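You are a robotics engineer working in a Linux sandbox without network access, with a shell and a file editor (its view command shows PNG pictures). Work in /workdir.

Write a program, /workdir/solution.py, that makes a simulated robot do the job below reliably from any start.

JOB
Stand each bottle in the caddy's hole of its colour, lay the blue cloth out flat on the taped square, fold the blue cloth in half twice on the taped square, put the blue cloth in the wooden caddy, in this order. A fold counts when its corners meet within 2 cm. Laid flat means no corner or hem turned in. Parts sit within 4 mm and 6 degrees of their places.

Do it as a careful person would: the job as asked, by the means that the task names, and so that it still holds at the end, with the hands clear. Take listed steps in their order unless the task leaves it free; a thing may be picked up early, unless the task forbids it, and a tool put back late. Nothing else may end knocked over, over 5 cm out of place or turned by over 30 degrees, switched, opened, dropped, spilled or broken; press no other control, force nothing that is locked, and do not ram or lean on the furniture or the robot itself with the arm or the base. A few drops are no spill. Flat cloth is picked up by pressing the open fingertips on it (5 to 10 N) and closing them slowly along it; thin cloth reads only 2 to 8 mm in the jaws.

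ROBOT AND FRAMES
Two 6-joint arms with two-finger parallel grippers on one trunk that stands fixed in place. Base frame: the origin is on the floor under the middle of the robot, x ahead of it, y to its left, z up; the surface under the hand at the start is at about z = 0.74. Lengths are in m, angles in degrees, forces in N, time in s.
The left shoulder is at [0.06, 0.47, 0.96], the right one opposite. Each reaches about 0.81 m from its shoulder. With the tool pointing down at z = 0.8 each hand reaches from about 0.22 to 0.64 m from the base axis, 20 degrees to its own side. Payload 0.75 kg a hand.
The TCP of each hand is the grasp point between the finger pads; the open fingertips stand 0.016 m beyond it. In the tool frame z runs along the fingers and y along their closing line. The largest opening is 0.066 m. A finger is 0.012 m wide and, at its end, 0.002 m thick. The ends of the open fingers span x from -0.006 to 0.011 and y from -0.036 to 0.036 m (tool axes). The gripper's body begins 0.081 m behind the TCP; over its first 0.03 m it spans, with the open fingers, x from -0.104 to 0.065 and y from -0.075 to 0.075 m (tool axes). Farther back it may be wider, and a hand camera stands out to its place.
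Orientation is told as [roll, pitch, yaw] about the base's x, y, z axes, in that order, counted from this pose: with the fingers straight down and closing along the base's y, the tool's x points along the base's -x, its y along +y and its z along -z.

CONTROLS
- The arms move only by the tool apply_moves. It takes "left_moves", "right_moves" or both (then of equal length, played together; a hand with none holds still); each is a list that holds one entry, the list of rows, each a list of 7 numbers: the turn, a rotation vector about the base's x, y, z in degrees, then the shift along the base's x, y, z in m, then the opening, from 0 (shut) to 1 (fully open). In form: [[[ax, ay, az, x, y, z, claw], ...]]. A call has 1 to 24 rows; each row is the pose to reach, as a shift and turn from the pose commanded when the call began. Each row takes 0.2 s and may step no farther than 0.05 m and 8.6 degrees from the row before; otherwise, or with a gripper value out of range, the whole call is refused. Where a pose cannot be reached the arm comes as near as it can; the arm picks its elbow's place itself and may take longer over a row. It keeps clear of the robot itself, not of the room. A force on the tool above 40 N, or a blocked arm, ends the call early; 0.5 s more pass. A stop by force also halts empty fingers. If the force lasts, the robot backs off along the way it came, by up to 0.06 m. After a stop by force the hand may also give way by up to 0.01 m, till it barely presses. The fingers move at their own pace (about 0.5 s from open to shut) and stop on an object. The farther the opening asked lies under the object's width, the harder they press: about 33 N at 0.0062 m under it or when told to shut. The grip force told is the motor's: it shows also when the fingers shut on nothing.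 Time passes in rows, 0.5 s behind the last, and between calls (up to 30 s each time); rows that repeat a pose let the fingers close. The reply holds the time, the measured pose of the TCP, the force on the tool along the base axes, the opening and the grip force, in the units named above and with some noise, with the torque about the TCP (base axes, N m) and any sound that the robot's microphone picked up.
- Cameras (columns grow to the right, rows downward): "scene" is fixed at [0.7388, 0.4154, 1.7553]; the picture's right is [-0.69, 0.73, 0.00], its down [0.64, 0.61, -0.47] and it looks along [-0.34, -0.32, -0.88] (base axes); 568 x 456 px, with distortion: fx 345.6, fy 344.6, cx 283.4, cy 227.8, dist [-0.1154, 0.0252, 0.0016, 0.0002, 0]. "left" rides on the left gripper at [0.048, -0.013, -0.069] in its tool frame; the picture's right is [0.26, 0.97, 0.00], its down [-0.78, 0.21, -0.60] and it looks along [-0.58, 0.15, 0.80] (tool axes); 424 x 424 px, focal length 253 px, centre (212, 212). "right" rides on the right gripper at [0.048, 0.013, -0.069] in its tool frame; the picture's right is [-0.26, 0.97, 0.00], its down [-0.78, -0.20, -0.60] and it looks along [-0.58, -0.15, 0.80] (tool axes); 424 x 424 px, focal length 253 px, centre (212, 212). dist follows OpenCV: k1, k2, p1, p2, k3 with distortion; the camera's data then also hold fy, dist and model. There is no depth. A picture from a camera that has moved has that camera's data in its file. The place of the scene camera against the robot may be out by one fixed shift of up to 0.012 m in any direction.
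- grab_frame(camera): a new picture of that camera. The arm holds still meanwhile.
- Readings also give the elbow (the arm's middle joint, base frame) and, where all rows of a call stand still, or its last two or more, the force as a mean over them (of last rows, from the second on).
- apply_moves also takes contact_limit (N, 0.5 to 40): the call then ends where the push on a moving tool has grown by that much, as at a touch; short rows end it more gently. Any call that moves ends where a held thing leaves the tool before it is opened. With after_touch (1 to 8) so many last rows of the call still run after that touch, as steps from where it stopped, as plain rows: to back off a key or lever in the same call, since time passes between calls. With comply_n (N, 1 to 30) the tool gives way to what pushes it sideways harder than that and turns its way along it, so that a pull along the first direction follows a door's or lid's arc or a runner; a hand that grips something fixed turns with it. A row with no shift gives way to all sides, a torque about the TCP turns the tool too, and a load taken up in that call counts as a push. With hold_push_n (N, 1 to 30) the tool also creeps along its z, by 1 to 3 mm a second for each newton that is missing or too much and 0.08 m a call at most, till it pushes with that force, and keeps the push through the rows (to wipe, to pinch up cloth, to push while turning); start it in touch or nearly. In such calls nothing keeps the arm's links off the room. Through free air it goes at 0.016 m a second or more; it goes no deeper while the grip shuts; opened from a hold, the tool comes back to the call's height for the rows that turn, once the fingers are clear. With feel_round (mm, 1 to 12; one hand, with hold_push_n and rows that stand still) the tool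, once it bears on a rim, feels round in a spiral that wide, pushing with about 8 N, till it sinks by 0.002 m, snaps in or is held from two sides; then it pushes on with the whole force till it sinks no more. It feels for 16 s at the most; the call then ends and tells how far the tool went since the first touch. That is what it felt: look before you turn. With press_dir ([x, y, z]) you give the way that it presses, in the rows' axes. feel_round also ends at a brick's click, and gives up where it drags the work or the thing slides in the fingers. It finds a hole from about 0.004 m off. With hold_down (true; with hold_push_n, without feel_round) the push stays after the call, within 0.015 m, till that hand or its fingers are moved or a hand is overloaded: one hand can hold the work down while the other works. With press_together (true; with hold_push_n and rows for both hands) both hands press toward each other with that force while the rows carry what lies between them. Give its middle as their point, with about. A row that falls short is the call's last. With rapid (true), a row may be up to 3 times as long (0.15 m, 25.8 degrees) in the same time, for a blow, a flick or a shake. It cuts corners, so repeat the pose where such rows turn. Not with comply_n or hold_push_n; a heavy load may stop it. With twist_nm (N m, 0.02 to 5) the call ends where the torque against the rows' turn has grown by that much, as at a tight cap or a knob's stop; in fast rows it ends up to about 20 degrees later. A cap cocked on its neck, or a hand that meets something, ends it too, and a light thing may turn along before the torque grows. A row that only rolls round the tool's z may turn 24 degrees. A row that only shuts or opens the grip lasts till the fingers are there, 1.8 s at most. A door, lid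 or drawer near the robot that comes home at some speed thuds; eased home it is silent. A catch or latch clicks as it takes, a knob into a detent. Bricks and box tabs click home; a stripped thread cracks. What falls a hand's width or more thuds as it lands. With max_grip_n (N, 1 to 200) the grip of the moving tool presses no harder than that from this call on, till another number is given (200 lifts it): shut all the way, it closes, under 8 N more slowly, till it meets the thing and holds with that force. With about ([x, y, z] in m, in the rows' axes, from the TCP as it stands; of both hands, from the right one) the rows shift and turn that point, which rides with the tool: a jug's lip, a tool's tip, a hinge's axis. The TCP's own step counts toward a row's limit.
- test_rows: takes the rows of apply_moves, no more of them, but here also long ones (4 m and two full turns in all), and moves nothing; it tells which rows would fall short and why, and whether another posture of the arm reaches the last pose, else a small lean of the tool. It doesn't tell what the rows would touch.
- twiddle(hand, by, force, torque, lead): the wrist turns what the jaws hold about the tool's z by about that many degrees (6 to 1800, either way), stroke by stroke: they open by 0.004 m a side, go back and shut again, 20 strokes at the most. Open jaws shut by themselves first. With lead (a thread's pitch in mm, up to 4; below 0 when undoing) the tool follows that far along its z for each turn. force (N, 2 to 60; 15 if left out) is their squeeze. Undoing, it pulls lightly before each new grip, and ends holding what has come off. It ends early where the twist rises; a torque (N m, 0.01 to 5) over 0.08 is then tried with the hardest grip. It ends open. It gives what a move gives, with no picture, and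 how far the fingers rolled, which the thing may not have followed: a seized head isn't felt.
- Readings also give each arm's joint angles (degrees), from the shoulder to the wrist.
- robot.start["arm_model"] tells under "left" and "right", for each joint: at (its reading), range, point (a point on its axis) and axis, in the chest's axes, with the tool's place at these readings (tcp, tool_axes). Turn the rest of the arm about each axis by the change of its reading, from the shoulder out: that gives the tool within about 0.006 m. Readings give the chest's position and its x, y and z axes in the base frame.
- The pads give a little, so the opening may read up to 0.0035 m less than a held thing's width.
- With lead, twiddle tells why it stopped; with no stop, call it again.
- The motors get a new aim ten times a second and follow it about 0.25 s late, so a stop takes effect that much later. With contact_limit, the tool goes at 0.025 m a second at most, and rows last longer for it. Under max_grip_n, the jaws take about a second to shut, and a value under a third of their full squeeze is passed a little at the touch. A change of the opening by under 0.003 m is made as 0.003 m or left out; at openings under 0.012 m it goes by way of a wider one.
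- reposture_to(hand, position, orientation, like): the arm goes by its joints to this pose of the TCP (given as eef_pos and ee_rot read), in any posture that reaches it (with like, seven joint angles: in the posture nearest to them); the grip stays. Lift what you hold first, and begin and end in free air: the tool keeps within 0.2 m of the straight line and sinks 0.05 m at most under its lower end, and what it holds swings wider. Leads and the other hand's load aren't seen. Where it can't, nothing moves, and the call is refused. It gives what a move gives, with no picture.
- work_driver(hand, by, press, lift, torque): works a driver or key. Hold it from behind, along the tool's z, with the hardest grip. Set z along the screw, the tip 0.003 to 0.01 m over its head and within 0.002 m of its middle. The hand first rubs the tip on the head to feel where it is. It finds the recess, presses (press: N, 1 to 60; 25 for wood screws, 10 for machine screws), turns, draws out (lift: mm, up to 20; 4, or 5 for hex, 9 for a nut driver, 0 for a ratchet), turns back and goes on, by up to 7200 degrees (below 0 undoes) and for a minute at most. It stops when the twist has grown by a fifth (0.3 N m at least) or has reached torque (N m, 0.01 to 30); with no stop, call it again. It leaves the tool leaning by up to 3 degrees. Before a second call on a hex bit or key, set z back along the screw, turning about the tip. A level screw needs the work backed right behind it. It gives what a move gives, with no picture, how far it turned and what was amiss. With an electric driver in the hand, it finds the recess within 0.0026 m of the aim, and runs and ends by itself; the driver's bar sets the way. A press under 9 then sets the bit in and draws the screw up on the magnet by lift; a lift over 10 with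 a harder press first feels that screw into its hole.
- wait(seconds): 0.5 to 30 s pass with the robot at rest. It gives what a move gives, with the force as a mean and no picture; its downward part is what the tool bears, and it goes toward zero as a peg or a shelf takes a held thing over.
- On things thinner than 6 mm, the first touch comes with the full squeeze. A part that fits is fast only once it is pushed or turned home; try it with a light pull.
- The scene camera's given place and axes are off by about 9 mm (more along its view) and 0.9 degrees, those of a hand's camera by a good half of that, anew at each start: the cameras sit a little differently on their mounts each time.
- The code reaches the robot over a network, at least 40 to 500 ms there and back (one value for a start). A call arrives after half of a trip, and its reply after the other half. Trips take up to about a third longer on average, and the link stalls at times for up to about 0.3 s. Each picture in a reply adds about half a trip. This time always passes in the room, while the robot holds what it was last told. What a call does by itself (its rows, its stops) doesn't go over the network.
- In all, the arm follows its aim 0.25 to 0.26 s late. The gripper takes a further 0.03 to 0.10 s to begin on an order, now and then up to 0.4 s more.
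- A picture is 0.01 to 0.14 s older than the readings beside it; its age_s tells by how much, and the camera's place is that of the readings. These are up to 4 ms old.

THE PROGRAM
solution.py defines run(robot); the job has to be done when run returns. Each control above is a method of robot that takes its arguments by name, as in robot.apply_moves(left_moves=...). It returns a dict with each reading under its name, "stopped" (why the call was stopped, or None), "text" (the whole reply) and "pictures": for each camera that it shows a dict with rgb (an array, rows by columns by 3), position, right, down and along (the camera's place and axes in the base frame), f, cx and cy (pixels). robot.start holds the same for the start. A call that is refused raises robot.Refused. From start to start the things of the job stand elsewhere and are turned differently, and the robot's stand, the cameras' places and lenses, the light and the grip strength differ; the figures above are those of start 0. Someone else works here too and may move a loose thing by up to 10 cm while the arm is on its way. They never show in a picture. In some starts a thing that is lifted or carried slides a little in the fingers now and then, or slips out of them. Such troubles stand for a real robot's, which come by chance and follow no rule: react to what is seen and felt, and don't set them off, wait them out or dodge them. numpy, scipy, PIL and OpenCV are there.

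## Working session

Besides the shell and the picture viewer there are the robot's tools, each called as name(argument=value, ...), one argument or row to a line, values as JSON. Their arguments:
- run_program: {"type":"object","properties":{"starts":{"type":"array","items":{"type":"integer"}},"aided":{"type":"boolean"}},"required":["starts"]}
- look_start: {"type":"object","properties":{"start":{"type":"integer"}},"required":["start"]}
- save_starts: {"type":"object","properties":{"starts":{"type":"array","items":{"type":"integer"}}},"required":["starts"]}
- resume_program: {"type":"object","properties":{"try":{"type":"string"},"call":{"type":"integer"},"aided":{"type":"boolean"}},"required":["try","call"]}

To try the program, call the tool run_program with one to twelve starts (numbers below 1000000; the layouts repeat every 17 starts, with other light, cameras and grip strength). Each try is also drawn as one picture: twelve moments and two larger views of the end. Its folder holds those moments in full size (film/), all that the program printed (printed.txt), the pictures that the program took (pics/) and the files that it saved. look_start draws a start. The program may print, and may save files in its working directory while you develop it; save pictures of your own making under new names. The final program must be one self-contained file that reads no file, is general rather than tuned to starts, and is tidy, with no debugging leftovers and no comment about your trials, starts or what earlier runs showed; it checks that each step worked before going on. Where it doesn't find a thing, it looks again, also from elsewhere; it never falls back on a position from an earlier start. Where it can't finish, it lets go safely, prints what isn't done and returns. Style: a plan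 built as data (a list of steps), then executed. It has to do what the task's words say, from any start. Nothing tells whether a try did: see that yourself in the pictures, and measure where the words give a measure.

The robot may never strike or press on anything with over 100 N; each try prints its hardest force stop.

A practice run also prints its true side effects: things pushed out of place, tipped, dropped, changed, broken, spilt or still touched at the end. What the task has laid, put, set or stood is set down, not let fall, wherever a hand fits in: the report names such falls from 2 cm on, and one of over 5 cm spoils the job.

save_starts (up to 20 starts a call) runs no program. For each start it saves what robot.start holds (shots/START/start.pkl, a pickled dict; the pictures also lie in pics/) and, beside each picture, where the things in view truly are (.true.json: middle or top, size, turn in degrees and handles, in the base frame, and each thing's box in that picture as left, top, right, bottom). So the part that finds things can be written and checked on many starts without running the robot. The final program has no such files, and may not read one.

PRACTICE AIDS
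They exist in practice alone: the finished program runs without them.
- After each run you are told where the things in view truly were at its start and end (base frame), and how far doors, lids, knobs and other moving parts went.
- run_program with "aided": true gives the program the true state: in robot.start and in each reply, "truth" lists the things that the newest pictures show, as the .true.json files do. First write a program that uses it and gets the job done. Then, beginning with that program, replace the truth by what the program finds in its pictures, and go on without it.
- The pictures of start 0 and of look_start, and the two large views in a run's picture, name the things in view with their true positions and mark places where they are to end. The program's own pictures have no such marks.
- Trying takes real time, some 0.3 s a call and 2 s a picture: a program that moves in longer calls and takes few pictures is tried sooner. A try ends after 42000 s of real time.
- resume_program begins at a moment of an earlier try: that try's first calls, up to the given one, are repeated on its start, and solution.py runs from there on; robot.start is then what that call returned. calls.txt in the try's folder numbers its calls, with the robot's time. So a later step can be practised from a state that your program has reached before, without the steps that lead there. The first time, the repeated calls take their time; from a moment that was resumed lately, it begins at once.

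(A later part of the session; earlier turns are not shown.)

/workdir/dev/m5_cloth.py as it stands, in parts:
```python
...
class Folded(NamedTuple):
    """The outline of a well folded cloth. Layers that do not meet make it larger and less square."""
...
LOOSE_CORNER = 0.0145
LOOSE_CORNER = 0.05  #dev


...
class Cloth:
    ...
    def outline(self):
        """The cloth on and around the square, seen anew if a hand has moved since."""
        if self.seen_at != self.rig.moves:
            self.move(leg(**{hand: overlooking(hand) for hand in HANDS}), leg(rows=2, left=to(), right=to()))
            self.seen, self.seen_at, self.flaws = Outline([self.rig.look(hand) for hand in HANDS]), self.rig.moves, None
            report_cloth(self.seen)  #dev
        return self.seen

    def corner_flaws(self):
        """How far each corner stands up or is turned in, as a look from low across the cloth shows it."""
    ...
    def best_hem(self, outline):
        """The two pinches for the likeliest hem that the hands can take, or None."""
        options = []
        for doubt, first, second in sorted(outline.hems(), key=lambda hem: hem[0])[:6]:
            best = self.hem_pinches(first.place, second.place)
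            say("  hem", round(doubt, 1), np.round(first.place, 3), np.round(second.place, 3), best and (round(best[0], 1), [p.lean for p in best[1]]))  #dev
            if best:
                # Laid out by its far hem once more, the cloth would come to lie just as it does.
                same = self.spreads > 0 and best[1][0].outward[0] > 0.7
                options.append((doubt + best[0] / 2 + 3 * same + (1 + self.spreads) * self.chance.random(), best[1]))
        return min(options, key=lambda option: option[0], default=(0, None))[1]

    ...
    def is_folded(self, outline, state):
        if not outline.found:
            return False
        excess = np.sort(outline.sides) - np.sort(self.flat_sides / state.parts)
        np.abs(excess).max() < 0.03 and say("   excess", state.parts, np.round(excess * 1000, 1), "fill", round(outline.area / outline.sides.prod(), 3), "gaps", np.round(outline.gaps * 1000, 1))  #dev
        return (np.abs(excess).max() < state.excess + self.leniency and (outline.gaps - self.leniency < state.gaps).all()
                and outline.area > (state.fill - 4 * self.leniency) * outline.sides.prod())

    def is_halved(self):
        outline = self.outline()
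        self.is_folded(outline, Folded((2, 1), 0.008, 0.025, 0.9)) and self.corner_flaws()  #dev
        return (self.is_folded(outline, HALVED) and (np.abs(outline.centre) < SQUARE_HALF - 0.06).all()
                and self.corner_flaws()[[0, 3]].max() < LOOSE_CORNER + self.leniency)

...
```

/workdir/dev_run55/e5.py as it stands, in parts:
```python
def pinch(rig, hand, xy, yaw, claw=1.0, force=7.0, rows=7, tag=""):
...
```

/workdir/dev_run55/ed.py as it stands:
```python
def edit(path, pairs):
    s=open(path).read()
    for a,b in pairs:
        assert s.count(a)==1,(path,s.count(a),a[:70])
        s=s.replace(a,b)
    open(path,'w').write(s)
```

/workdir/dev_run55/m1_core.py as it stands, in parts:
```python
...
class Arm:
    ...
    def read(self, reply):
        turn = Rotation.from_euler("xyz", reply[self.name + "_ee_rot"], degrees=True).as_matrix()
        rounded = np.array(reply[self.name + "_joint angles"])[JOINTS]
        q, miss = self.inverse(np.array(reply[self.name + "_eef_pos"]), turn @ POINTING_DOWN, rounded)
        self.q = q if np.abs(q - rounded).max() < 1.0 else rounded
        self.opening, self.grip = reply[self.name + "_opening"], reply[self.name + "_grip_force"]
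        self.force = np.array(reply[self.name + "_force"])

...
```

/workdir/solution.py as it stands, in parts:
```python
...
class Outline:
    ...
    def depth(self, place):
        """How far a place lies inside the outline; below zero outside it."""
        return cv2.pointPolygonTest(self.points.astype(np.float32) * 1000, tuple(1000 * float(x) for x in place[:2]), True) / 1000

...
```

```bash
cd /workdir/dev; cat > t130.py <<'E'
import re,glob,sys,ast,numpy as np
np.set_printoptions(suppress=True,linewidth=200)
rows=[]
for run in sys.argv[1:]:
  for f in sorted(glob.glob(f'../runs/{run}_*/out.txt')):
    L=open(f).read().split('\n')
    last=None
    for i,l in enumerate(L):
        m=re.search(r'SURVEY open \S+ (\[\[.*?\]\])',l)
        if m: last=np.array(ast.literal_eval(m[1]),float)
        if 'FOLD 2' in l:
            H=last; hang=None; arch=None;Q=None; n=0
            for k in L[i+1:]:
                if 'MISHAP' in k: break
                if '   arch' in k: n+=1; arch=np.array(ast.literal_eval(re.search(r'(\[\[.*?\]\])',k)[1]),float)
                if '   hang' in k: hang=np.array(ast.literal_eval(re.search(r'(\[\[.*?\]\])',k)[1]),float)
                m=re.search(r'SURVEY open \S+ (\[\[.*?\]\])',k)
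                if m: Q=np.array(ast.literal_eval(m[1]),float); break
            if Q is None or hang is None: continue
            v=re.findall(r'\[([-\d. ]+)\]',l.split('FOLD 2')[1]); hems,fold=[np.array(x.split(),float)*1000 for x in v[:2]]
            w=(fold-hems)/np.linalg.norm(fold-hems); n_=np.array([-w[1],w[0]])
            s=(H[:,:2]-hems)@n_
            o=np.argsort(s); R=o[:2]; Lf=o[2:]
            # top layer first
            R=R[np.argsort(-H[R,2])]; Lf=Lf[np.argsort(-H[Lf,2])]
            D=np.linalg.norm(Q[:,None]-Q[None],axis=2).max()
            d=Q[Lf].mean(0)-Q[R].mean(0); dh=hang[Lf].mean(0)-hang[R].mean(0)
            rows.append((D,f[8:20],l.split()[0],n,np.round(d),np.round(dh),np.round(Q[Lf[0]]-Q[Lf[1]]),np.round(Q[R[0]]-Q[R[1]]),np.round(s[R].mean()+s[Lf].mean()),np.round(Q[:,2])))
for r in sorted(rows,key=lambda r:r[0]): print(round(r[0]),*r[1:4],'d',r[4],'hang',r[5],'L',r[6],'R',r[7],'mid',r[8],'z',r[9])
g=[r for r in rows if r[0]<35]
print(len(g),'mean d',np.mean([r[4] for r in g],0),np.std([r[4] for r in g],0),'hang',np.mean([r[5] for r in g],0),np.std([r[5] for r in g],0))
E
python3 t130.py 055 056
```

```text
8 056_start133 [495 1 d [ 2. -0. -4.] hang [12.  3. -3.] L [8. 2. 0.] R [ 2. -3.  3.] mid -3.0 z [1. 1. 3. 6.]
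9 055_start117 [227 1 d [ 4.  0. -3.] hang [16. -9. -6.] L [ 3. -1. -2.] R [6. 1. 6.] mid -3.0 z [1. 8. 2. 3.]
10 056_start136 [498 1 d [ 2. -1. -6.] hang [9. 7. 1.] L [7. 4. 0.] R [5. 2. 1.] mid -2.0 z [6. 1. 1. 7.]
11 056_start125 [226 1 d [ 6.  0. -2.] hang [18. -3. -2.] L [8. 2. 0.] R [ 0. -1.  1.] mid -5.0 z [1. 4. 3. 1.]
12 055_start119 [239 1 d [ 4. -1. -4.] hang [ 8. -6. -6.] L [11.  3. -4.] R [ 1. -1.  2.] mid 0.0 z [1. 8. 6. 5.]
12 056_start134 [242 1 d [ 4. -2. -8.] hang [ 7. -2. -6.] L [ 7.  3. -1.] R [5. 2. 5.] mid -0.0 z [12.  7.  2.  1.]
12 055_start115 [229 1 d [ 4.  0. -2.] hang [ 5. -3. -4.] L [12.  3.  0.] R [ 2. -1.  2.] mid -1.0 z [1. 4. 2. 1.]
13 055_start115 [542 1 d [ 5.  3. -5.] hang [10. -0. -4.] L [ 8. -1. -4.] R [4. 3. 4.] mid 1.0 z [ 5.  6. 10.  1.]
15 055_start118 [429 1 d [ 7.  3. -2.] hang [10.  0.  2.] L [ 7. -1. -1.] R [7. 3. 2.] mid -6.0 z [4. 2. 2. 1.]
15 055_start121 [495 1 d [ 4.  6. -8.] hang [25.  4. -3.] L [ 4.  0. -1.] R [0. 5. 9.] mid -0.0 z [14.  1.  2.  5.]
15 055_start121 [306 1 d [-0.  2. -6.] hang [14.  3. -4.] L [-8. -1.  0.] R [11. -4.  9.] mid -1.0 z [ 3.  1.  1. 12.]
15 056_start131 [283 1 d [ 2. -4. -4.] hang [10. -2. -4.] L [14.  6.  0.] R [ 8. -1.  3.] mid 1.0 z [1. 6. 3. 1.]
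16 056_start128 [228 1 d [  1.   6. -12.] hang [22.  2. -8.] L [12. -1. -2.] R [2. 2. 1.] mid 3.0 z [14. 13.  3.  1.]
16 055_start114 [272 1 d [ 6.  4. -7.] hang [12.  8.  0.] L [-12.   2.   0.] R [3. 2. 8.] mid -5.0 z [12.  1.  1.  4.]
16 056_start129 [622 1 d [ 6.  6. -6.] hang [20.  7.  2.] L [12.  1.  0.] R [3. 3. 9.] mid 1.0 z [ 1.  3. 12.  1.]
17 055_start124 [606 1 d [ 6. -2. -4.] hang [14.  1.  2.] L [17.  2.  0.] R [ 2. -1.  1.] mid -3.0 z [4. 1. 1. 5.]
17 055_start130 [438 1 d [ 7.  8. -5.] hang [17. 16.  2.] L [10. -2. -1.] R [ 0. -1.  9.] mid -0.0 z [11.  2.  2.  1.]
17 056_start137 [382 1 d [ 8.  1. -6.] hang [16. -4. -3.] L [14.  2. -2.] R [2. 4. 3.] mid -6.0 z [9. 1. 3. 6.]
18 056_start126 [414 1 d [ 8.  8. -2.] hang [11. 12.  4.] L [9. 3. 0.] R [4. 1. 3.] mid -1.0 z [1. 2. 5. 1.]
18 055_start130 [278 1 d [ 9.  0. -4.] hang [21.  2.  2.] L [16.  5.  0.] R [2. 3. 7.] mid -7.0 z [9. 2. 1. 1.]
18 056_start129 [352 1 d [10.  0. -4.] hang [21.  2.  0.] L [10. -1. -1.] R [5. 2. 1.] mid -5.0 z [1. 6. 5. 2.]
19 055_start120 [601 1 d [ -0.  -0. -10.] hang [12. -3. -6.] L [10.  5. -1.] R [11.  2. 10.] mid 2.0 z [ 7. 17.  1.  2.]
19 055_start117 [674 1 d [-2. -8. -2.] hang [ 14. -12. -12.] L [  6. -10.   0.] R [19.  1.  1.] mid 2.0 z [1. 2. 3. 1.]
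22 055_start124 [422 1 d [-3. -6. -6.] hang [ 8. -5. -8.] L [12.  1.  1.] R [18.  1.  8.] mid 0.0 z [ 4. 12.  3.  2.]
23 056_start128 [366 1 d [  3.   7. -10.] hang [24.  8. -1.] L [16.  4. -2.] R [ 6.  8. -1.] mid 2.0 z [12. 13.  3.  1.]
24 056_start127 [281 1 d [10.  4. -2.] hang [14.  8.  4.] L [21.  6.  0.] R [6. 1. 1.] mid 1.0 z [3. 2. 1. 1.]
25 056_start136 [337 1 d [-2.  0. -6.] hang [ 22.  -7. -12.] L [7. 3. 0.] R [23.  5. -7.] mid -0.0 z [11.  1.  1.  4.]
25 056_start132 [203 1 d [ 5. -0. -4.] hang [22. -4. -4.] L [21. 10. -1.] R [15.  7.  2.] mid -2.0 z [7. 5. 2. 1.]
25 056_start129 [215 1 d [ -3.  -6. -10.] hang [ 11.   2. -12.] L [7. 5. 0.] R [13. -4. 19.] mid -1.0 z [ 2. 21.  1.  1.]
25 055_start116 [216 1 d [-5. -4. -8.] hang [  9.  -8. -10.] L [16.  4. -2.] R [18.  2.  7.] mid 4.0 z [ 6. 13.  1.  3.]
29 055_start116 [641 1 d [10.  4. -1.] hang [12.  2.  4.] L [16.  5. -3.] R [19.  3.  5.] mid 2.0 z [1. 6. 1. 4.]
30 056_start135 [230 2 d [14.  6. -4.] hang [32. -3.  4.] L [24.  3. -5.] R [5. 1. 0.] mid -1.0 z [8. 1. 6. 8.]
30 055_start116 [456 1 d [-11.  -5. -14.] hang [ 15.  -5. -17.] L [9. 4. 1.] R [ 13. -12.  14.] mid 2.0 z [ 8. 22.  2.  1.]
31 055_start120 [429 1 d [15. 13. -4.] hang [17.  9.  6.] L [23.  4. -3.] R [ 3. -2.  8.] mid -0.0 z [11.  1.  4.  3.]
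33 056_start133 [288 2 d [12.  2. -4.] hang [14. -3.  4.] L [32.  6. -1.] R [7. 3. 0.] mid -3.0 z [5. 1. 2. 5.]
33 055_start117 [487 1 d [14. 12. -1.] hang [20.  6. 10.] L [23.  3.  0.] R [10.  2.  2.] mid -4.0 z [1. 1. 3. 1.]
50 056_start132 [307 2 d [-26. -20.   0.] hang [ -2. -21. -46.] L [25. 14.  1.] R [5. 1. 4.] mid -1.0 z [3. 4. 5. 1.]
57 056_start135 [422 1 d [-31. -37.  -4.] hang [ 14. -27. -43.] L [11.  9. -3.] R [ 3.  1. 12.] mid 2.0 z [ 4.  1. 13.  1.]
106 055_start119 [436 1 d [ -8. -10. -10.] hang [30. -6. -7.] L [38. 73.  0.] R [ 51.  90. -19.] mid -5.0 z [ 1.  1.  1. 20.]
117 055_start120 [270 1 d [-8. -6. -2.] hang [ 12. -12.  -4.] L [56. 90.  0.] R [-68. -87.   3.] mid 2.0 z [5. 1. 1. 2.]
148 056_start137 [629 1 d [  4. -44.  -0.] hang [15. -6. -8.] L [ 48. 105.   1.] R [55. 87.  2.] mid 0.0 z [1. 1. 3. 2.]
36 mean d [ 4.5         1.55555556 -5.27777778] [5.54526825 4.78681316 3.0696644 ] hang [15.11111111  0.63888889 -2.44444444] [5.86788708 6.13800899 5.83782896]
```

```bash
cd /workdir/dev; cat >> t130.py <<'E'
E
python3 - <<'E'
s=open('t130.py').read()
s=s.replace("np.round(Q[:,2])))","np.round(Q[:,2]),hang[Lf[0]]-hang[Lf[1]],hang[R[0]]-hang[R[1]],[np.round([x[:2]@n_,x[:2]@w,x[2]]) for x in (H[Lf[0]]-H[Lf[1]],H[R[0]]-H[R[1]],arch[Lf[0]]-arch[Lf[1]],arch[R[0]]-arch[R[1]])]))")
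s=s[:s.index("for r in sorted")]+'''
f=lambda v:'['+' '.join('%3d'%x for x in v)+']'
for r in sorted(rows,key=lambda r:r[0]):
    if r[0]<35: print('%2d'%round(r[0]),r[1][:3],r[1][9:],r[2][1:],'L half',f(r[12][0]),'arch',f(r[12][2]),'hang',f(r[10]),'end',f(r[6]),'| R',f(r[12][1]),f(r[12][3]),f(r[11]),f(r[7]))
'''
open('t131.py','w').write(s)
E
python3 t131.py 055 056
```

```text
 8 056 133 495 L half [  0  -3   3] arch [ -2  -3   2] hang [  0   5   4] end [  8   2   0] | R [ -2   4   1] [  0   5   2] [ -1 -11   4] [  2  -3   3]
 9 055 117 227 L half [  6   6   5] arch [  3   4   4] hang [ 15  13   9] end [  3  -1  -2] | R [  0   0   4] [  3  -1   4] [ -6   7  15] [  6   1   6]
10 056 136 498 L half [  3  -2   5] arch [  0  -2   6] hang [  9  15   7] end [  7   4   0] | R [  1  -1   1] [  5  -4   0] [ -3   1   9] [  5   2   1]
11 056 125 226 L half [ -1   0   5] arch [ -2   0   4] hang [ -1  10   9] end [  8   2   0] | R [ -2   0   1] [ -1   0   2] [ -4   2  10] [  0  -1   1]
12 055 119 239 L half [ -4  -9   3] arch [ -1  -2   3] hang [ 22  16   7] end [ 11   3  -4] | R [  0   1   2] [  1   0   2] [  0  -1  10] [  1  -1   2]
12 056 134 242 L half [  1   0   2] arch [  1   0   2] hang [  3   0   5] end [  7   3  -1] | R [ -2   0   3] [ -1  -1   3] [ -7   3  10] [  5   2   5]
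12 055 115 229 L half [  1   1   1] arch [ -1   0   2] hang [ 10  10   8] end [ 12   3   0] | R [ -1   0   1] [  0   0   2] [  0   2  10] [  2  -1   2]
13 055 115 542 L half [ -7  -4   4] arch [ -4   0   3] hang [ 10  -5   3] end [  8  -1  -4] | R [ -4  -3   1] [ -1  -3   1] [ -8  10  16] [  4   3   4]
15 055 118 429 L half [ -9   6  18] arch [ -8   9  18] hang [ 13 -10  10] end [  7  -1  -1] | R [ -3   1   1] [ -1   3   1] [ -2   5  15] [  7   3   2]
15 055 121 495 L half [  3   0   1] arch [  1  -2   3] hang [ 31 -16   2] end [  4   0  -1] | R [ -7   0   8] [ -6  -1   8] [ -9  12   6] [  0   5   9]
15 055 121 306 L half [ -4  -1   0] arch [ -2   0  -1] hang [ -7  -6  -7] end [ -8  -1   0] | R [  6   6   7] [ -6   9   8] [ -6   4  23] [ 11  -4   9]
15 056 131 283 L half [  0  -1   8] arch [ -2  -2   7] hang [  4   7   9] end [ 14   6   0] | R [  5   0   2] [  4   1   2] [ -6  -4  10] [  8  -1   3]
16 056 128 228 L half [ -5   1   5] arch [ -4   0   5] hang [ 32  -8   9] end [ 12  -1  -2] | R [ -5   0   3] [ -3   0   3] [ -2   4   9] [  2   2   1]
16 055 114 272 L half [  9   0   2] arch [  9   0   1] hang [ -9   4 -16] end [-12   2   0] | R [ -1   0   7] [  0   1   7] [ -5   3  10] [  3   2   8]
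16 056 129 622 L half [ -3   0   5] arch [ -4   0   7] hang [ 29  -3  17] end [ 12   1   0] | R [ -2   1   8] [  1  -1   8] [ -9   7   8] [  3   3   9]
17 055 124 606 L half [  3  -1   2] arch [ -2  -2   1] hang [ 15   4  11] end [ 17   2   0] | R [  1   1   2] [ -2   1   1] [ -4  -2   8] [  2  -1   1]
17 055 130 438 L half [ -3   0   7] arch [ -4   0   8] hang [ 17   4  12] end [ 10  -2  -1] | R [ -2  -1   6] [  0  -1   6] [-17  -1   6] [  0  -1   9]
17 056 137 382 L half [-10   0  11] arch [ -8   1  10] hang [ 15   5  17] end [ 14   2  -2] | R [ -4   1   2] [ -1  -1   2] [  1  20  19] [  2   4   3]
18 056 126 414 L half [ -1  -2   8] arch [ -4  -1   8] hang [  5   3  10] end [  9   3   0] | R [  4  -1   1] [  5  -2   1] [ -5  10  11] [  4   1   3]
18 055 130 278 L half [ -4  -2   5] arch [-21  -5   4] hang [ 12   2  16] end [ 16   5   0] | R [ -3   0   5] [  1  -3   5] [-10  -5   5] [  2   3   7]
18 056 129 352 L half [ -5   2   0] arch [ -6   2   1] hang [ 12   3  11] end [ 10  -1  -1] | R [ -2   0   1] [  0  -2   1] [  2   3  17] [  5   2   1]
19 055 120 601 L half [  1  -2   7] arch [ -1  -3   5] hang [ 13   8   9] end [ 10   5  -1] | R [  4   1  11] [ 17  -6   7] [ -4   6  18] [ 11   2  10]
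19 055 117 674 L half [  2  27  11] arch [ -3  20  13] hang [ 13 -22   5] end [  6 -10   0] | R [ 14   2   2] [ 13  -1   0] [ -3   5  25] [ 19   1   1]
22 055 124 422 L half [  3  -6   3] arch [  1  -1  11] hang [  7   5  12] end [ 12   1   1] | R [  6   1   9] [ 13  -2  10] [ -3   3  27] [ 18   1   8]
23 056 128 366 L half [ -3  -1   2] arch [ -7  -4   3] hang [ 17  -3  13] end [ 16   4  -2] | R [ -8   2   4] [ -4   0   4] [ -6  10  13] [  6   8  -1]
24 056 127 281 L half [ -4   0   4] arch [-11  -3   5] hang [ 18   5  19] end [ 21   6   0] | R [ -2   2   0] [  3  -2   1] [ -5   5  10] [  6   1   1]
25 056 136 337 L half [  2  -5   3] arch [  2  -5   4] hang [ 13   6   4] end [  7   3   0] | R [  2   2   2] [ 11  -3   1] [ -2   2  35] [ 23   5  -7]
25 056 132 203 L half [ -2   0   8] arch [ -7  -4   8] hang [ 23   6  21] end [ 21  10  -1] | R [  1   0   1] [  8  -6   2] [ -1   9  20] [ 15   7   2]
25 056 129 215 L half [  5  -5   1] arch [  2  -8   2] hang [  1   7   3] end [  7   5   0] | R [  2   0   8] [  8  -2   8] [-21 -24  17] [ 13  -4  19]
25 055 116 216 L half [ -3   0   6] arch [-10  -3   5] hang [  0   4  12] end [ 16   4  -2] | R [ -2   4   9] [ 10  -1   8] [ -4   3  23] [ 18   2   7]
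29 055 116 641 L half [  2   3   3] arch [  2  -2   4] hang [ 16   8  12] end [ 16   5  -3] | R [  7   1   2] [  8   0   2] [ -5  -1  28] [ 19   3   5]
30 056 135 230 L half [ -5  -5   4] arch [-18  -7   3] hang [ 23  -7  20] end [ 24   3  -5] | R [ -3   4   1] [  1   2   2] [  1   3  13] [  5   1   0]
30 055 116 456 L half [  5   1   2] arch [  3   2   1] hang [  3  -1  -8] end [  9   4   1] | R [ 10  11  17] [ 12  10  16] [-17 -11  16] [ 13 -12  14]
31 055 120 429 L half [ -4   0  14] arch [-11  -4  12] hang [ 28   4  25] end [ 23   4  -3] | R [  0   0   4] [ -1   1   4] [-10   2   6] [  3  -2   8]
33 056 133 288 L half [-10  -1   1] arch [-17  -4   1] hang [ -2 -10  28] end [ 32   6  -1] | R [ -6   4   1] [ -4   2   1] [ 11   8  17] [  7   3   0]
33 055 117 487 L half [ -6  10  13] arch [-14   5  10] hang [ 15 -13  18] end [ 23   3   0] | R [  4  -2   1] [  6  -3   0] [ -4  -2  13] [ 10   2   2]
```

```bash
cd /workdir && cp -r dev dev_run56 && cd dev && cat > _e.py <<'E'
from ed import edit
edit('m5_cloth.py',[("""            if best:
                # Laid""","""            if best and all(abs(outline.depth(pinch.edge)) < 0.02 for pinch in best[1]):
                # Laid"""),
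("LOOSE_CORNER = 0.05  #dev\n",""),
("        self.is_folded(outline, Folded((2, 1), 0.008, 0.025, 0.9)) and self.corner_flaws()  #dev\n","")])
E
python3 _e.py; cat build.py; python3 build.py final; wc ../solution.py; sed -n 1,520p ../solution.py
```

```text
import sys,glob,os,shutil
os.chdir('/workdir/dev')
parts=sorted(glob.glob('m[0-9]_*.py'))
if sys.argv[1:] and sys.argv[1]!='final': parts+=['devlog.py']+sys.argv[1:]
src='\n\n'.join(open(p).read().rstrip('\n')+'\n' for p in parts)
if sys.argv[1:]==['final']: src=''.join(l for l in src.splitlines(True) if not l.rstrip().endswith('#dev'))
compile(src,'solution.py','exec')
open('../solution.py','w').write(src); print(parts,len(src.split('\n')),'lines')
['m1_core.py', 'm2_see_bottles.py', 'm3_see_cloth.py', 'm4_bottles.py', 'm5_cloth.py', 'm6_plan.py'] 2185 lines
  2184  13535 112771 ../solution.py
from contextlib import suppress
from functools import cached_property
from itertools import permutations, product
from typing import Callable, NamedTuple

import cv2
import numpy as np
from scipy.ndimage import gaussian_filter1d, minimum_filter1d, uniform_filter1d
from scipy.optimize import brentq, least_squares, linear_sum_assignment
from scipy.spatial.distance import cdist
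from scipy.spatial.transform import Rotation

cv2.setNumThreads(1)

HANDS = ("left", "right")
SIDE = {"left": 1, "right": -1}
OTHER = {"left": "right", "right": "left"}
# The table's height, its edge toward the robot (x) and the wall on its right (y).
TABLE, TABLE_EDGE, WALL = 0.74, -0.21, -0.685
UP = np.array([0.0, 0.0, 1.0])

# The gripper. Poses in this program are those of the point midway between the fingertips.
JAW = 0.066
TIP = np.array([0.004, 0.0, 0.016])
TIP_CORNERS = np.array([[x, y, 0.0158] for y in (-0.033, 0.033) for x in (0.009, -0.0014)])
POINTING_DOWN = np.diag([-1.0, 1.0, -1.0])

# The joints: dead band by friction and sag (degrees), stiffness (N m a degree).
JOINTS = [0, 1, 3, 4, 5, 6]
FRICTION = np.array([0.15, 0.85, 0.45, 0.13, 0.25, 0.2])
SAG = np.array([0.0, -1.1, 0.0, 0.0, -0.3, 0.0])
STIFFNESS = np.array([4.0, 4.0, 6.0, 3.0, 4.0, 2.0])
FRICTION_FORCE = 3.0
# A turn that takes up the slack of the joints that a plain lift does not move.
SLACK = np.array([0.35, 0.0, 0.0, 0.3, 0.0, 0.8])
# How far the wrist may go from the shoulder, and how far the elbow stays bent (degrees).
SPAN, LEAST_BEND = 0.586, 30.0

# The taped square: half the distance between the tapes' middles along x and y, and the tape's width.
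SQUARE_HALF = np.array([0.16, 0.18])
TAPE = 0.02


class Trouble(Exception):
    """An attempt at a step has gone wrong."""


class Stopped(Trouble):
    """The robot has ended a move early."""


# ---------------------------------------------------------------- geometry

def unit(v):
    v = np.asarray(v, float)
    return v / (np.linalg.norm(v, axis=-1, keepdims=True) + 1e-12)


def dist(a, b):
    return float(np.linalg.norm(np.asarray(a, float) - b))


def at(xy, height=0.0):
    """The point that high above a place on the table."""
    xy = np.asarray(xy, float)[..., :2]
    return np.concatenate([xy, np.full(xy.shape[:-1] + (1,), TABLE + height)], -1)


def heading(v):
    return float(np.degrees(np.arctan2(v[1], v[0])))


def along(degrees):
    return np.array([np.cos(np.radians(degrees)), np.sin(np.radians(degrees))])


def wrap(degrees, period=360.0):
    return (degrees + period / 2) % period - period / 2


def exp_rot(vector):
    return Rotation.from_rotvec(vector).as_matrix()


def log_rot(matrix):
    return Rotation.from_matrix(matrix).as_rotvec()


def turn_between(a, b):
    return float(np.degrees(np.linalg.norm(log_rot(a @ b.T))))


def tool(yaw=0.0, lean=0.0, roll=0.0):
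    """Fingers down and closing across the heading yaw, their tips swung forward by lean."""
    return Rotation.from_euler("xyz", [roll, -lean, yaw], degrees=True).as_matrix() @ POINTING_DOWN


def swing_from(a, b):
    """The shortest turn (a rotation vector) that takes the direction a to b."""
    axis = np.cross(a, b)
    return unit(axis) * np.arctan2(np.linalg.norm(axis), a @ b)


def swing_and_yaw(R):
    """A hand's axes as a tilt (a rotation vector) of the upright hand with some heading."""
    swing = swing_from(-UP, R[:, 2])
    return swing, heading(exp_rot(-swing) @ R[:, 1]) - 90


def hand_shape(p, R, opening=JAW):
    """Points on the fingers, the camera, the body and the wrist of a hand."""
    fingers = [(x * (0.0085 + 0.15 * h), y * (opening / 2 + thick), h) for h in np.arange(0, 0.09, 0.02)
               for x in (-1, 1) for y in (-1, 1) for thick in (0, 0.003 + 0.5 * h)]
    camera = product((0.03, 0.05, 0.07), (-0.03, 0, 0.03), (0.068,))
    body = product(np.linspace(-0.108, 0.061, 7), np.linspace(-0.075, 0.075, 7), (0.097, 0.127))
    wrist = product((-0.05, 0, 0.05), (-0.05, 0, 0.05), (0.16, 0.19, 0.22, 0.25))
    return p + (np.array([*fingers, *camera, *body, *wrist]) * [1, 1, -1]) @ R.T


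# ---------------------------------------------------------------- cameras

class View:
    """A picture with its camera's place p and axes R."""

    def __init__(self, picture):
        self.rgb = np.ascontiguousarray(picture["rgb"][..., :3])
        self.p = np.array(picture["position"], float)
        axes = np.array([picture["right"], picture["down"], picture["along"]], float)
        self.R = Rotation.from_matrix(axes.T).as_matrix()
        self.focal = np.array([picture["f"], picture.get("fy", picture["f"])], float)
        self.centre = np.array([picture["cx"], picture["cy"]], float) - 0.5
        self.lens = None if picture.get("dist") is None else np.array(picture["dist"], float)
        self.log = np.log(cv2.GaussianBlur(self.rgb.astype(np.float32), (0, 0), 0.7) + 4)
        self.clear = np.ones(self.rgb.shape[:2], np.float32)

    @cached_property
    def grey(self):
        """The colour of the bare table, as a logarithm."""
        pixels = np.stack(np.meshgrid(*[np.arange(2, size, 5.0) for size in self.rgb.shape[1::-1]]), -1).reshape(-1, 2)
        places, shades = self.hit(pixels), read_pixels(self.log, pixels)
        bare = ((read_pixels(self.clear, pixels) > 0.99) & (np.ptp(shades, axis=1) < 0.4)
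                & (places[:, 0] > -SQUARE_HALF[0] - 0.03) & (np.linalg.norm(places - self.p * [1, 1, 0] - TABLE * UP, axis=1) < 0.4))
        return np.median(shades[bare], 0) if bare.sum() > 50 else np.full(3, np.median(shades))

    def project(self, points):
        local = (np.asarray(points, float) - self.p) @ self.R
        xy = local[..., :2] / np.maximum(local[..., 2:], 1e-3)
        if self.lens is not None:
            k1, k2, p1, p2, k3 = self.lens
            x, y = xy[..., 0], xy[..., 1]
            r2 = np.minimum(x * x + y * y, 2.0)
            k = 1 + r2 * (k1 + r2 * (k2 + r2 * k3))
            xy = np.stack([x * k + 2 * p1 * x * y + p2 * (r2 + 2 * x * x),
                           y * k + p1 * (r2 + 2 * y * y) + 2 * p2 * x * y], -1)
        return xy * self.focal + self.centre

    def rays(self, pixels):
        xy = (np.asarray(pixels, float) - self.centre) / self.focal
        if self.lens is not None:
            xy = cv2.undistortPoints(xy.reshape(-1, 1, 2), np.eye(3), self.lens).reshape(xy.shape)
        return np.concatenate([xy, np.ones_like(xy[..., :1])], -1) @ self.R.T

    def hit(self, pixels, height=0.0):
        """Where the pixels' rays meet the level that high above the table."""
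        rays = self.rays(pixels)
        return self.p + rays * ((TABLE + height - self.p[2]) / np.minimum(rays[..., 2:], -1e-3))

    def sample(self, image, points):
        """The image's values at points in space; zero outside it."""
        return read_pixels(image, self.project(points))


def read_pixels(image, pixels):
    flat = np.clip(pixels, -9, 9999).astype(np.float32).reshape(-1, 2)
    grid = np.resize(flat, (-(-len(flat) // 1024), 1024, 2))
    values = cv2.remap(image, grid, None, cv2.INTER_LINEAR).reshape((-1,) + image.shape[2:])
    return values[:len(flat)].reshape(pixels.shape[:-1] + image.shape[2:])


def edge_offsets(profiles, offsets):
    """Where each profile rises most steeply, and how steeply."""
    slope = np.maximum(gaussian_filter1d(profiles, 1.5, axis=-1, order=1, mode="nearest"), 0)
    peak = slope.max(-1, keepdims=True)
    near = np.abs(np.arange(slope.shape[-1]) - slope.argmax(-1)[..., None]) <= 6
    weight = np.maximum(slope - 0.5 * peak, 0) * near + 1e-9
    return (weight * offsets).sum(-1) / weight.sum(-1), peak[..., 0]


def fit_line(points):
    """The line (nx, ny, c) with nx x + ny y + c = 0 through most of the points."""
    points = np.asarray(points, np.float32)
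    dx, dy, x, y = cv2.fitLine(points, cv2.DIST_L1, 0, 1e-5, 1e-4).ravel().astype(float)
    return np.array([-dy, dx, dy * x - dx * y])


def crossing(a, b):
    point = np.cross(a, b)
    return point[:2] / (point[2] if abs(point[2]) > 1e-9 else 1e-9)


def find_fingertips(view, side, expected):
    """The four corners of the open fingertips in a hand camera's picture, or None."""
    grey = view.log.mean(2)
    corners = []
    for finger, edge_headings in enumerate(((174, 118), (29, 78))):
        first, second = expected[2 * finger:2 * finger + 2]
        before, after = (along(h) * [side, 1] * 40 for h in edge_headings)
        outline = np.array([first + before, first, second, second + after])
        ways = unit(np.diff(outline, axis=0))
        outward = ways[:, ::-1] * [1, -1] * side * (1 - 2 * finger)
        shares = np.linspace(0.2, 0.8, 12)[:, None]
        spots = outline[:-1, None] + np.diff(outline, axis=0)[:, None] * shares
        shifts = np.stack(np.meshgrid(*[np.arange(-40, 41, 1.5)] * 2), -1).reshape(-1, 1, 1, 2)
        contrast = (read_pixels(grey, spots + shifts + 3 * outward[:, None])
                    - read_pixels(grey, spots + shifts - 3 * outward[:, None]))
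        score = np.clip(contrast, -0.6, 0.6).mean((1, 2))
        if score.max() < 0.25:
            return None
        spots = spots + shifts[score.argmax()]
        offsets = np.arange(-5, 5.1, 0.4)
        across = read_pixels(np.exp(grey), spots[:, :, None] + offsets[:, None] * outward[:, None, None])
        edges = spots + edge_offsets(across, offsets)[0][..., None] * outward[:, None]
        lines = [fit_line(edge) for edge in edges]
        corners += [crossing(lines[0], lines[1]), crossing(lines[1], lines[2])]
    return np.array(corners)


def tape_likeness(view):
    """Per pixel: how yellow, how bright, whether seen."""
    warm = (view.log[..., 0] + view.log[..., 1]) / 2
    return np.dstack([warm - view.log[..., 2], warm, view.clear])


def band_score(middle, one_side, other_side):
    """Above 0.4 where a band is brighter and yellower than the like ground on both its sides."""
    rise = np.minimum(middle - one_side, middle - other_side)
    unlike = np.abs(one_side - other_side)
    score = np.minimum(rise[..., 0] / 0.15, rise[..., 1] / 0.2) - unlike[..., 1] - 2 * unlike[..., 0]
    return np.where(np.minimum(one_side[..., 2], other_side[..., 2]) > 0.99, score, -1.0)


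def square_sides(step):
    """For each side of the square: the axis across it, its sign, and points along its middle."""
    for axis in (0, 1):
        for sign in (-1, 1):
            run = np.arange(0.025 - SQUARE_HALF[1 - axis], SQUARE_HALF[1 - axis] - 0.024, step)
            points = np.zeros((len(run), 2))
            points[:, axis], points[:, 1 - axis] = sign * SQUARE_HALF[axis], run
            yield axis, sign, points


def search_square(view):
    """The centre and heading of the taped square wherever it shows best in a view, or None."""
    cell = 0.004
    xs, ys = np.arange(-0.36, 0.9, cell), np.arange(-0.5, 0.5, cell)
    plan = cv2.blur(view.sample(tape_likeness(view), at(np.stack(np.meshgrid(xs, ys, indexing="ij"), -1))), (2, 2))
    bands = [band_score(plan, np.roll(plan, 5, a), np.roll(plan, -5, a)) > 0.4 for a in (0, 1)]
    bands = [cv2.GaussianBlur(b.astype(np.float32), (0, 0), 2) for b in bands]
    best = (0.35, None)
    for yaw in np.arange(-24, 25, 2.0):
        votes = 0
        for axis, _, points in square_sides(0.02):
            shifts = np.round(points @ [along(yaw), along(yaw + 90)] / cell).astype(int)
            votes = votes + np.sqrt(np.mean([np.roll(bands[axis], -s, (0, 1)) for s in shifts], 0)) / 4
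        i, j = np.unravel_index(votes.argmax(), votes.shape)
        if votes[i, j] > best[0]:
            best = (votes[i, j], (np.array([xs[i], ys[j]]), yaw))
    return best[1]


def tape_edges(view, features, reach):
    """Rows (u, v, axis, coordinate): pixels on the tape's edges and where they belong."""
    offsets = np.arange(-reach - TAPE, reach + TAPE, 0.001)
    width, flank = 20, 16
    rows = []
    for axis, sign, points in square_sides(0.008):
        across = np.eye(2)[axis]
        strips = view.sample(features, at(points[:, None] + offsets[:, None] * across))
        ground = uniform_filter1d(strips, 6, axis=1)
        score = band_score(uniform_filter1d(strips, 12, axis=1), np.roll(ground, flank, 1), np.roll(ground, -flank, 1))
        score[:, :width] = score[:, -width:] = -1
        for i in np.flatnonzero(score.max(1) > 0.4):
            for edge in (-1, 1):
                span = score[i].argmax() + edge * np.arange(flank, 2, -1)
                offset = edge_offsets(strips[i, span, :2].sum(1), offsets[span])[0]
                pixel = view.project(at(points[i] + offset * across))
                rows.append([*pixel, axis, sign * SQUARE_HALF[axis] + edge * TAPE / 2])
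    return np.array(rows).reshape(-1, 4)


def register(view, shift_doubt, turn_doubt, centre=(0.0, 0.0)):
    """Corrects the view's camera pose by the tape that shows around centre; gives the fit's information matrix, or None."""
    p, R = view.p, view.R
    features = tape_likeness(view)
    doubt, rough = np.repeat([shift_doubt, turn_doubt], 3), turn_doubt > 0.03
    change = -np.r_[centre, np.zeros(4)]
    view.p = p + change[:3]
    stages = ((0.05, 0.008), (0.025, 0.003), (0.008, 0.001))

    def misfit(x, rows, scale):
        view.p, view.R = p + x[:3], exp_rot(x[3:]) @ R
        errors = view.hit(rows[:, :2])[np.arange(len(rows)), rows[:, 2].astype(int)] - rows[:, 3]
        return np.r_[errors, x / doubt * scale]

    for reach, scale in stages[0 if rough else 1:]:
        rows = tape_edges(view, features, reach)
        if len(rows) < 30:
            view.p, view.R = p, R
            return None
        fit = least_squares(misfit, change, loss="cauchy", f_scale=scale, args=(rows, scale))
        change = fit.x
        good = np.abs(misfit(change, rows, scale)[:-6]) < 0.002
    sides = np.bincount((2 * rows[good, 2] + (rows[good, 3] > 0)).astype(int))
    if good.mean() < 0.8 or (rough and (sides > 10).sum() < 3):
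        view.p, view.R = p, R
        return None
    slopes = fit.jac[:-6][good] / 0.0015
    return slopes.T @ slopes


# ---------------------------------------------------------------- arms

class Calibration:
    """What the pictures tell of the robot's stand and of each arm's errors.

    Positions in this program are told from the middle of the taped square, x away from the robot.
    """

    # Joint offsets (6), a shift of the whole arm (3), shift (3) and turn (3) of the camera on its mount.
    ARM_DOUBT = np.r_[np.radians([1.2, 0.6, 0.8, 3.0, 2.5, 2.5]), 0.005, 0.005, 0.003, [0.004] * 3, [0.006] * 3]

    def __init__(self):
        doubt = np.r_[self.ARM_DOUBT, self.ARM_DOUBT, 0.04, 0.04, 0.07]
        self.errors, self.evidence, self.information = np.zeros(33), np.zeros(33), np.diag(doubt ** -2.0)
        self.rough_stand = np.zeros(3)

    def stand(self):
        """The place and axes of the robot's base."""
        x, y, yaw = self.rough_stand + self.errors[30:]
        return np.array([x, y, 0.0]), exp_rot(yaw * UP)

    def state(self):
        return self.errors, self.evidence, self.information

    def take(self, misfit, weight):
        """Takes in a measurement whose misfit depends on the errors."""
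        evidence, information = self.evidence, self.information
        for _ in range(3):
            errors, base = self.errors, misfit()
            slopes = []
            for step in np.eye(33) * 1e-5:
                self.errors = errors + step
                slopes.append((misfit() - base) / 1e-5)
            slopes = np.array(slopes)
            self.information = information + slopes @ weight @ slopes.T
            self.evidence = evidence + slopes @ weight @ (errors @ slopes - base)
            self.errors = np.linalg.solve(self.information, self.evidence)


class Arm:
    """One arm: its kinematics and what it was last told."""

    def __init__(self, name, start, calibration):
        self.name, self.side, self.calibration = name, SIDE[name], calibration
        self.share = slice(0, 15) if name == "left" else slice(15, 30)
        model = start["arm_model"][name]
        origin, axes = np.array(start["chest position"]), np.array(start["chest axes"])
        self.zero = np.array(model["at"])[JOINTS]
        self.limits = np.array(model["range"], float)[JOINTS].T
        self.limits[0, 2] = LEAST_BEND
        self.pivots = origin + np.array(model["point"])[JOINTS] @ axes
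        self.axes = unit(np.array(model["axis"])[JOINTS] @ axes)
        self.home = (origin + np.array(model["tcp"]) @ axes,
                     Rotation.from_matrix((np.array(model["tool_axes"]) @ axes).T).as_matrix())
        self.wrist = -TIP - UP * ((self.home[0] - self.pivots[4]) @ self.home[1][:, 2])
        self.mount_known, self.calibrations = False, 0
        self.q = self.zero.copy()
        self.read(start)
        view = View(start["pictures"][name])
        p, R = self.forward(self.q)[:2]
        self.mount = ((view.p - p) @ R, R.T @ view.R)
        self.claw = min(1.0, self.opening / JAW)
        self.resume()

    @property
    def errors(self):
        return self.calibration.errors[self.share]

    @property
    def shoulder(self):
        origin, axes = self.calibration.stand()
        return origin + axes @ (self.pivots[1] + self.errors[6:9])

    def forward(self, q):
        """The TCP's place, axes and Jacobian as the motors tell them."""
        turns = exp_rot(self.axes * np.radians(q - self.zero)[:, None])
        R, shift, pivots, axes = np.eye(3), np.zeros(3), [], []
        for turn, pivot, axis in zip(turns, self.pivots, self.axes):
            pivots.append(R @ pivot + shift)
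            axes.append(R @ axis)
            R = R @ turn
            shift = pivots[-1] - R @ pivot
        p = R @ self.home[0] + shift
        return p, R @ self.home[1], np.vstack([np.cross(axes, p - np.array(pivots)).T, np.array(axes).T])

    def inverse(self, p, R, q):
        """Joint angles near q for that TCP pose, and by how much they miss it."""
        weight = np.array([1, 1, 1, 0.2, 0.2, 0.2])
        for _ in range(40):
            p_now, R_now, jacobian = self.forward(q)
            miss = np.r_[p - p_now, log_rot(R @ R_now.T)] * weight
            if np.linalg.norm(miss) < 1e-4:
                break
            jacobian = jacobian * weight[:, None]
            step = np.degrees(np.linalg.solve(jacobian.T @ jacobian + 2e-5 * np.eye(6), jacobian.T @ miss))
            q = np.clip(q + step * min(1.0, 15 / np.abs(step).max()), *self.limits)
        return q, float(np.linalg.norm(miss))

    def true_tcp(self, q):
        p, R = self.forward(q + np.degrees(self.errors[:6]))[:2]
        origin, axes = self.calibration.stand()
        return origin + axes @ (p + self.errors[6:9]), axes @ R

    def pose(self, q=None):
        """Where the fingertips truly are."""
        p, R = self.true_tcp(self.q if q is None else q)
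        return p + R @ TIP, R

    def solve(self, p, R, q=None):
        """The motor readings (near q) that bring the fingertips to that pose, and by how much they miss it."""
        facing, offsets = self.facing(p), np.degrees(self.errors[:6])
        usual = np.array([-self.side * facing, 30, 75, 0, 70, self.side * wrap(swing_and_yaw(R)[1] - facing)])
        origin, axes = self.calibration.stand()
        goal = (p - R @ TIP - origin) @ axes - self.errors[6:9], axes.T @ R
        best = self.inverse(*goal, usual if q is None else q + offsets)
        if q is not None and best[1] > 0.003:
            best = min(best, self.inverse(*goal, usual), key=lambda found: found[1])
        return best[0] - offsets, best[1]

    def overreach(self, p, R):
        return dist(p + R @ self.wrist, self.shoulder) - SPAN

    def eased(self, p, R):
        """The axes R, tilted outward just as far as the arm's length needs."""
        across = np.r_[along(self.facing(p) - 90), 0]

        def excess(angle):
            return self.overreach(p, exp_rot(across * angle) @ R)

        if excess(0.0) <= 0:
            return R
        return exp_rot(across * (brentq(excess, 0.0, 1.0, xtol=1e-4) if excess(1.0) < 0 else 1.0)) @ R

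    def facing(self, p):
        return heading(np.asarray(p)[:2] - self.shoulder[:2])

    def yaw_of(self, p, R):
        """The hand's heading, counted so that it never passes the wrist's end."""
        return self.facing(p) + wrap(swing_and_yaw(R)[1] - self.facing(p))

    def reaches(self, p, R):
        """Whether the pose is reached clear of the joints' ends and of the stretched postures."""
        if self.overreach(p, R) > -0.004:
            return False
        q, miss = self.solve(p, R)
        margin = np.array([5, 4, 4, 5, 4, 10])
        return miss < 0.001 and q[4] > 12 and (q > self.limits[0] + margin).all() and (q < self.limits[1] - margin).all()

    def read(self, reply):
        turn = Rotation.from_euler("xyz", reply[self.name + "_ee_rot"], degrees=True).as_matrix()
        rounded = np.array(reply[self.name + "_joint angles"])[JOINTS]
        q, miss = self.inverse(np.array(reply[self.name + "_eef_pos"]), turn @ POINTING_DOWN, rounded)
        self.q = q if np.abs(q - rounded).max() < 1.0 else rounded
        self.opening, self.grip = reply[self.name + "_opening"], reply[self.name + "_grip_force"]
        self.force = np.array(reply[self.name + "_force"])

    def resume(self):
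        """Takes the present posture as the one that was asked for."""
        self.wanted, self.drag, self.push = self.q.copy(), np.zeros(6), np.zeros(3)
        self.told = self.forward(self.q + SAG)[:2]
        self.aim = self.pose()

    def order(self, p, R, push):
        """The TCP pose to command for a fingertip pose, allowing for sag, friction and a push."""
        q = self.solve(p, self.eased(p, R), self.wanted)[0]
        self.drag = np.clip(self.drag + (q - self.wanted) / 0.08, -1, 1)
        self.wanted, self.aim, self.push = q, (p, R), push
        give = self.forward(q)[2][:3].T @ push / STIFFNESS
        return self.forward(np.clip(q + SAG + FRICTION * self.drag + give, *(self.limits + [[0.5], [-0.5]])))[:2]

    def learn_offset(self):
        """In free air, what the arm is off by shows where its command truly lies."""
        found = self.wanted + 0.9 * (self.q - self.wanted)
        (p, R), (p_wanted, R_wanted) = self.forward(found)[:2], self.forward(self.wanted)[:2]
        self.told, self.wanted = (self.told[0] + p - p_wanted, R @ R_wanted.T @ self.told[1]), found

    def camera(self):
        p, R = self.true_tcp(self.q)
        return p + R @ (self.mount[0] + self.errors[9:12]), R @ exp_rot(self.errors[12:]) @ self.mount[1]

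    def tips_in_picture(self, view, points=TIP_CORNERS):
        local = (points * [1, self.side, 1] - self.mount[0] - self.errors[9:12]) @ exp_rot(self.errors[12:]) @ self.mount[1]
        return local[:, :2] / local[:, 2:] * view.focal + view.centre


def between(a, b, shares, turn=None):
    """Waypoints (p, R, claw, push) on the straight way from a to b; the hand turns the short way or by turn."""
    (swing, yaw), (last_swing, last_yaw) = swing_and_yaw(a[1]), swing_and_yaw(b[1])
    turn = wrap(last_yaw - yaw) if turn is None else turn
    return [(a[0] + (b[0] - a[0]) * s, exp_rot(swing + (last_swing - swing) * s) @ tool(yaw + turn * s),
             a[2] + (b[2] - a[2]) * s, a[3] + (b[3] - a[3]) * s) for s in shares]


def to(p=None, R=None, claw=None, press=0.0):
    """A goal for one hand; what is left out stays as it is. press: its push on the table, in N."""
    return None if p is None else np.asarray(p, float), R, claw, -press * UP


def leg(step=0.042, rows=1, **goals):
    """A straight stretch for the named hands, in at least that many rows of at most that step."""
```

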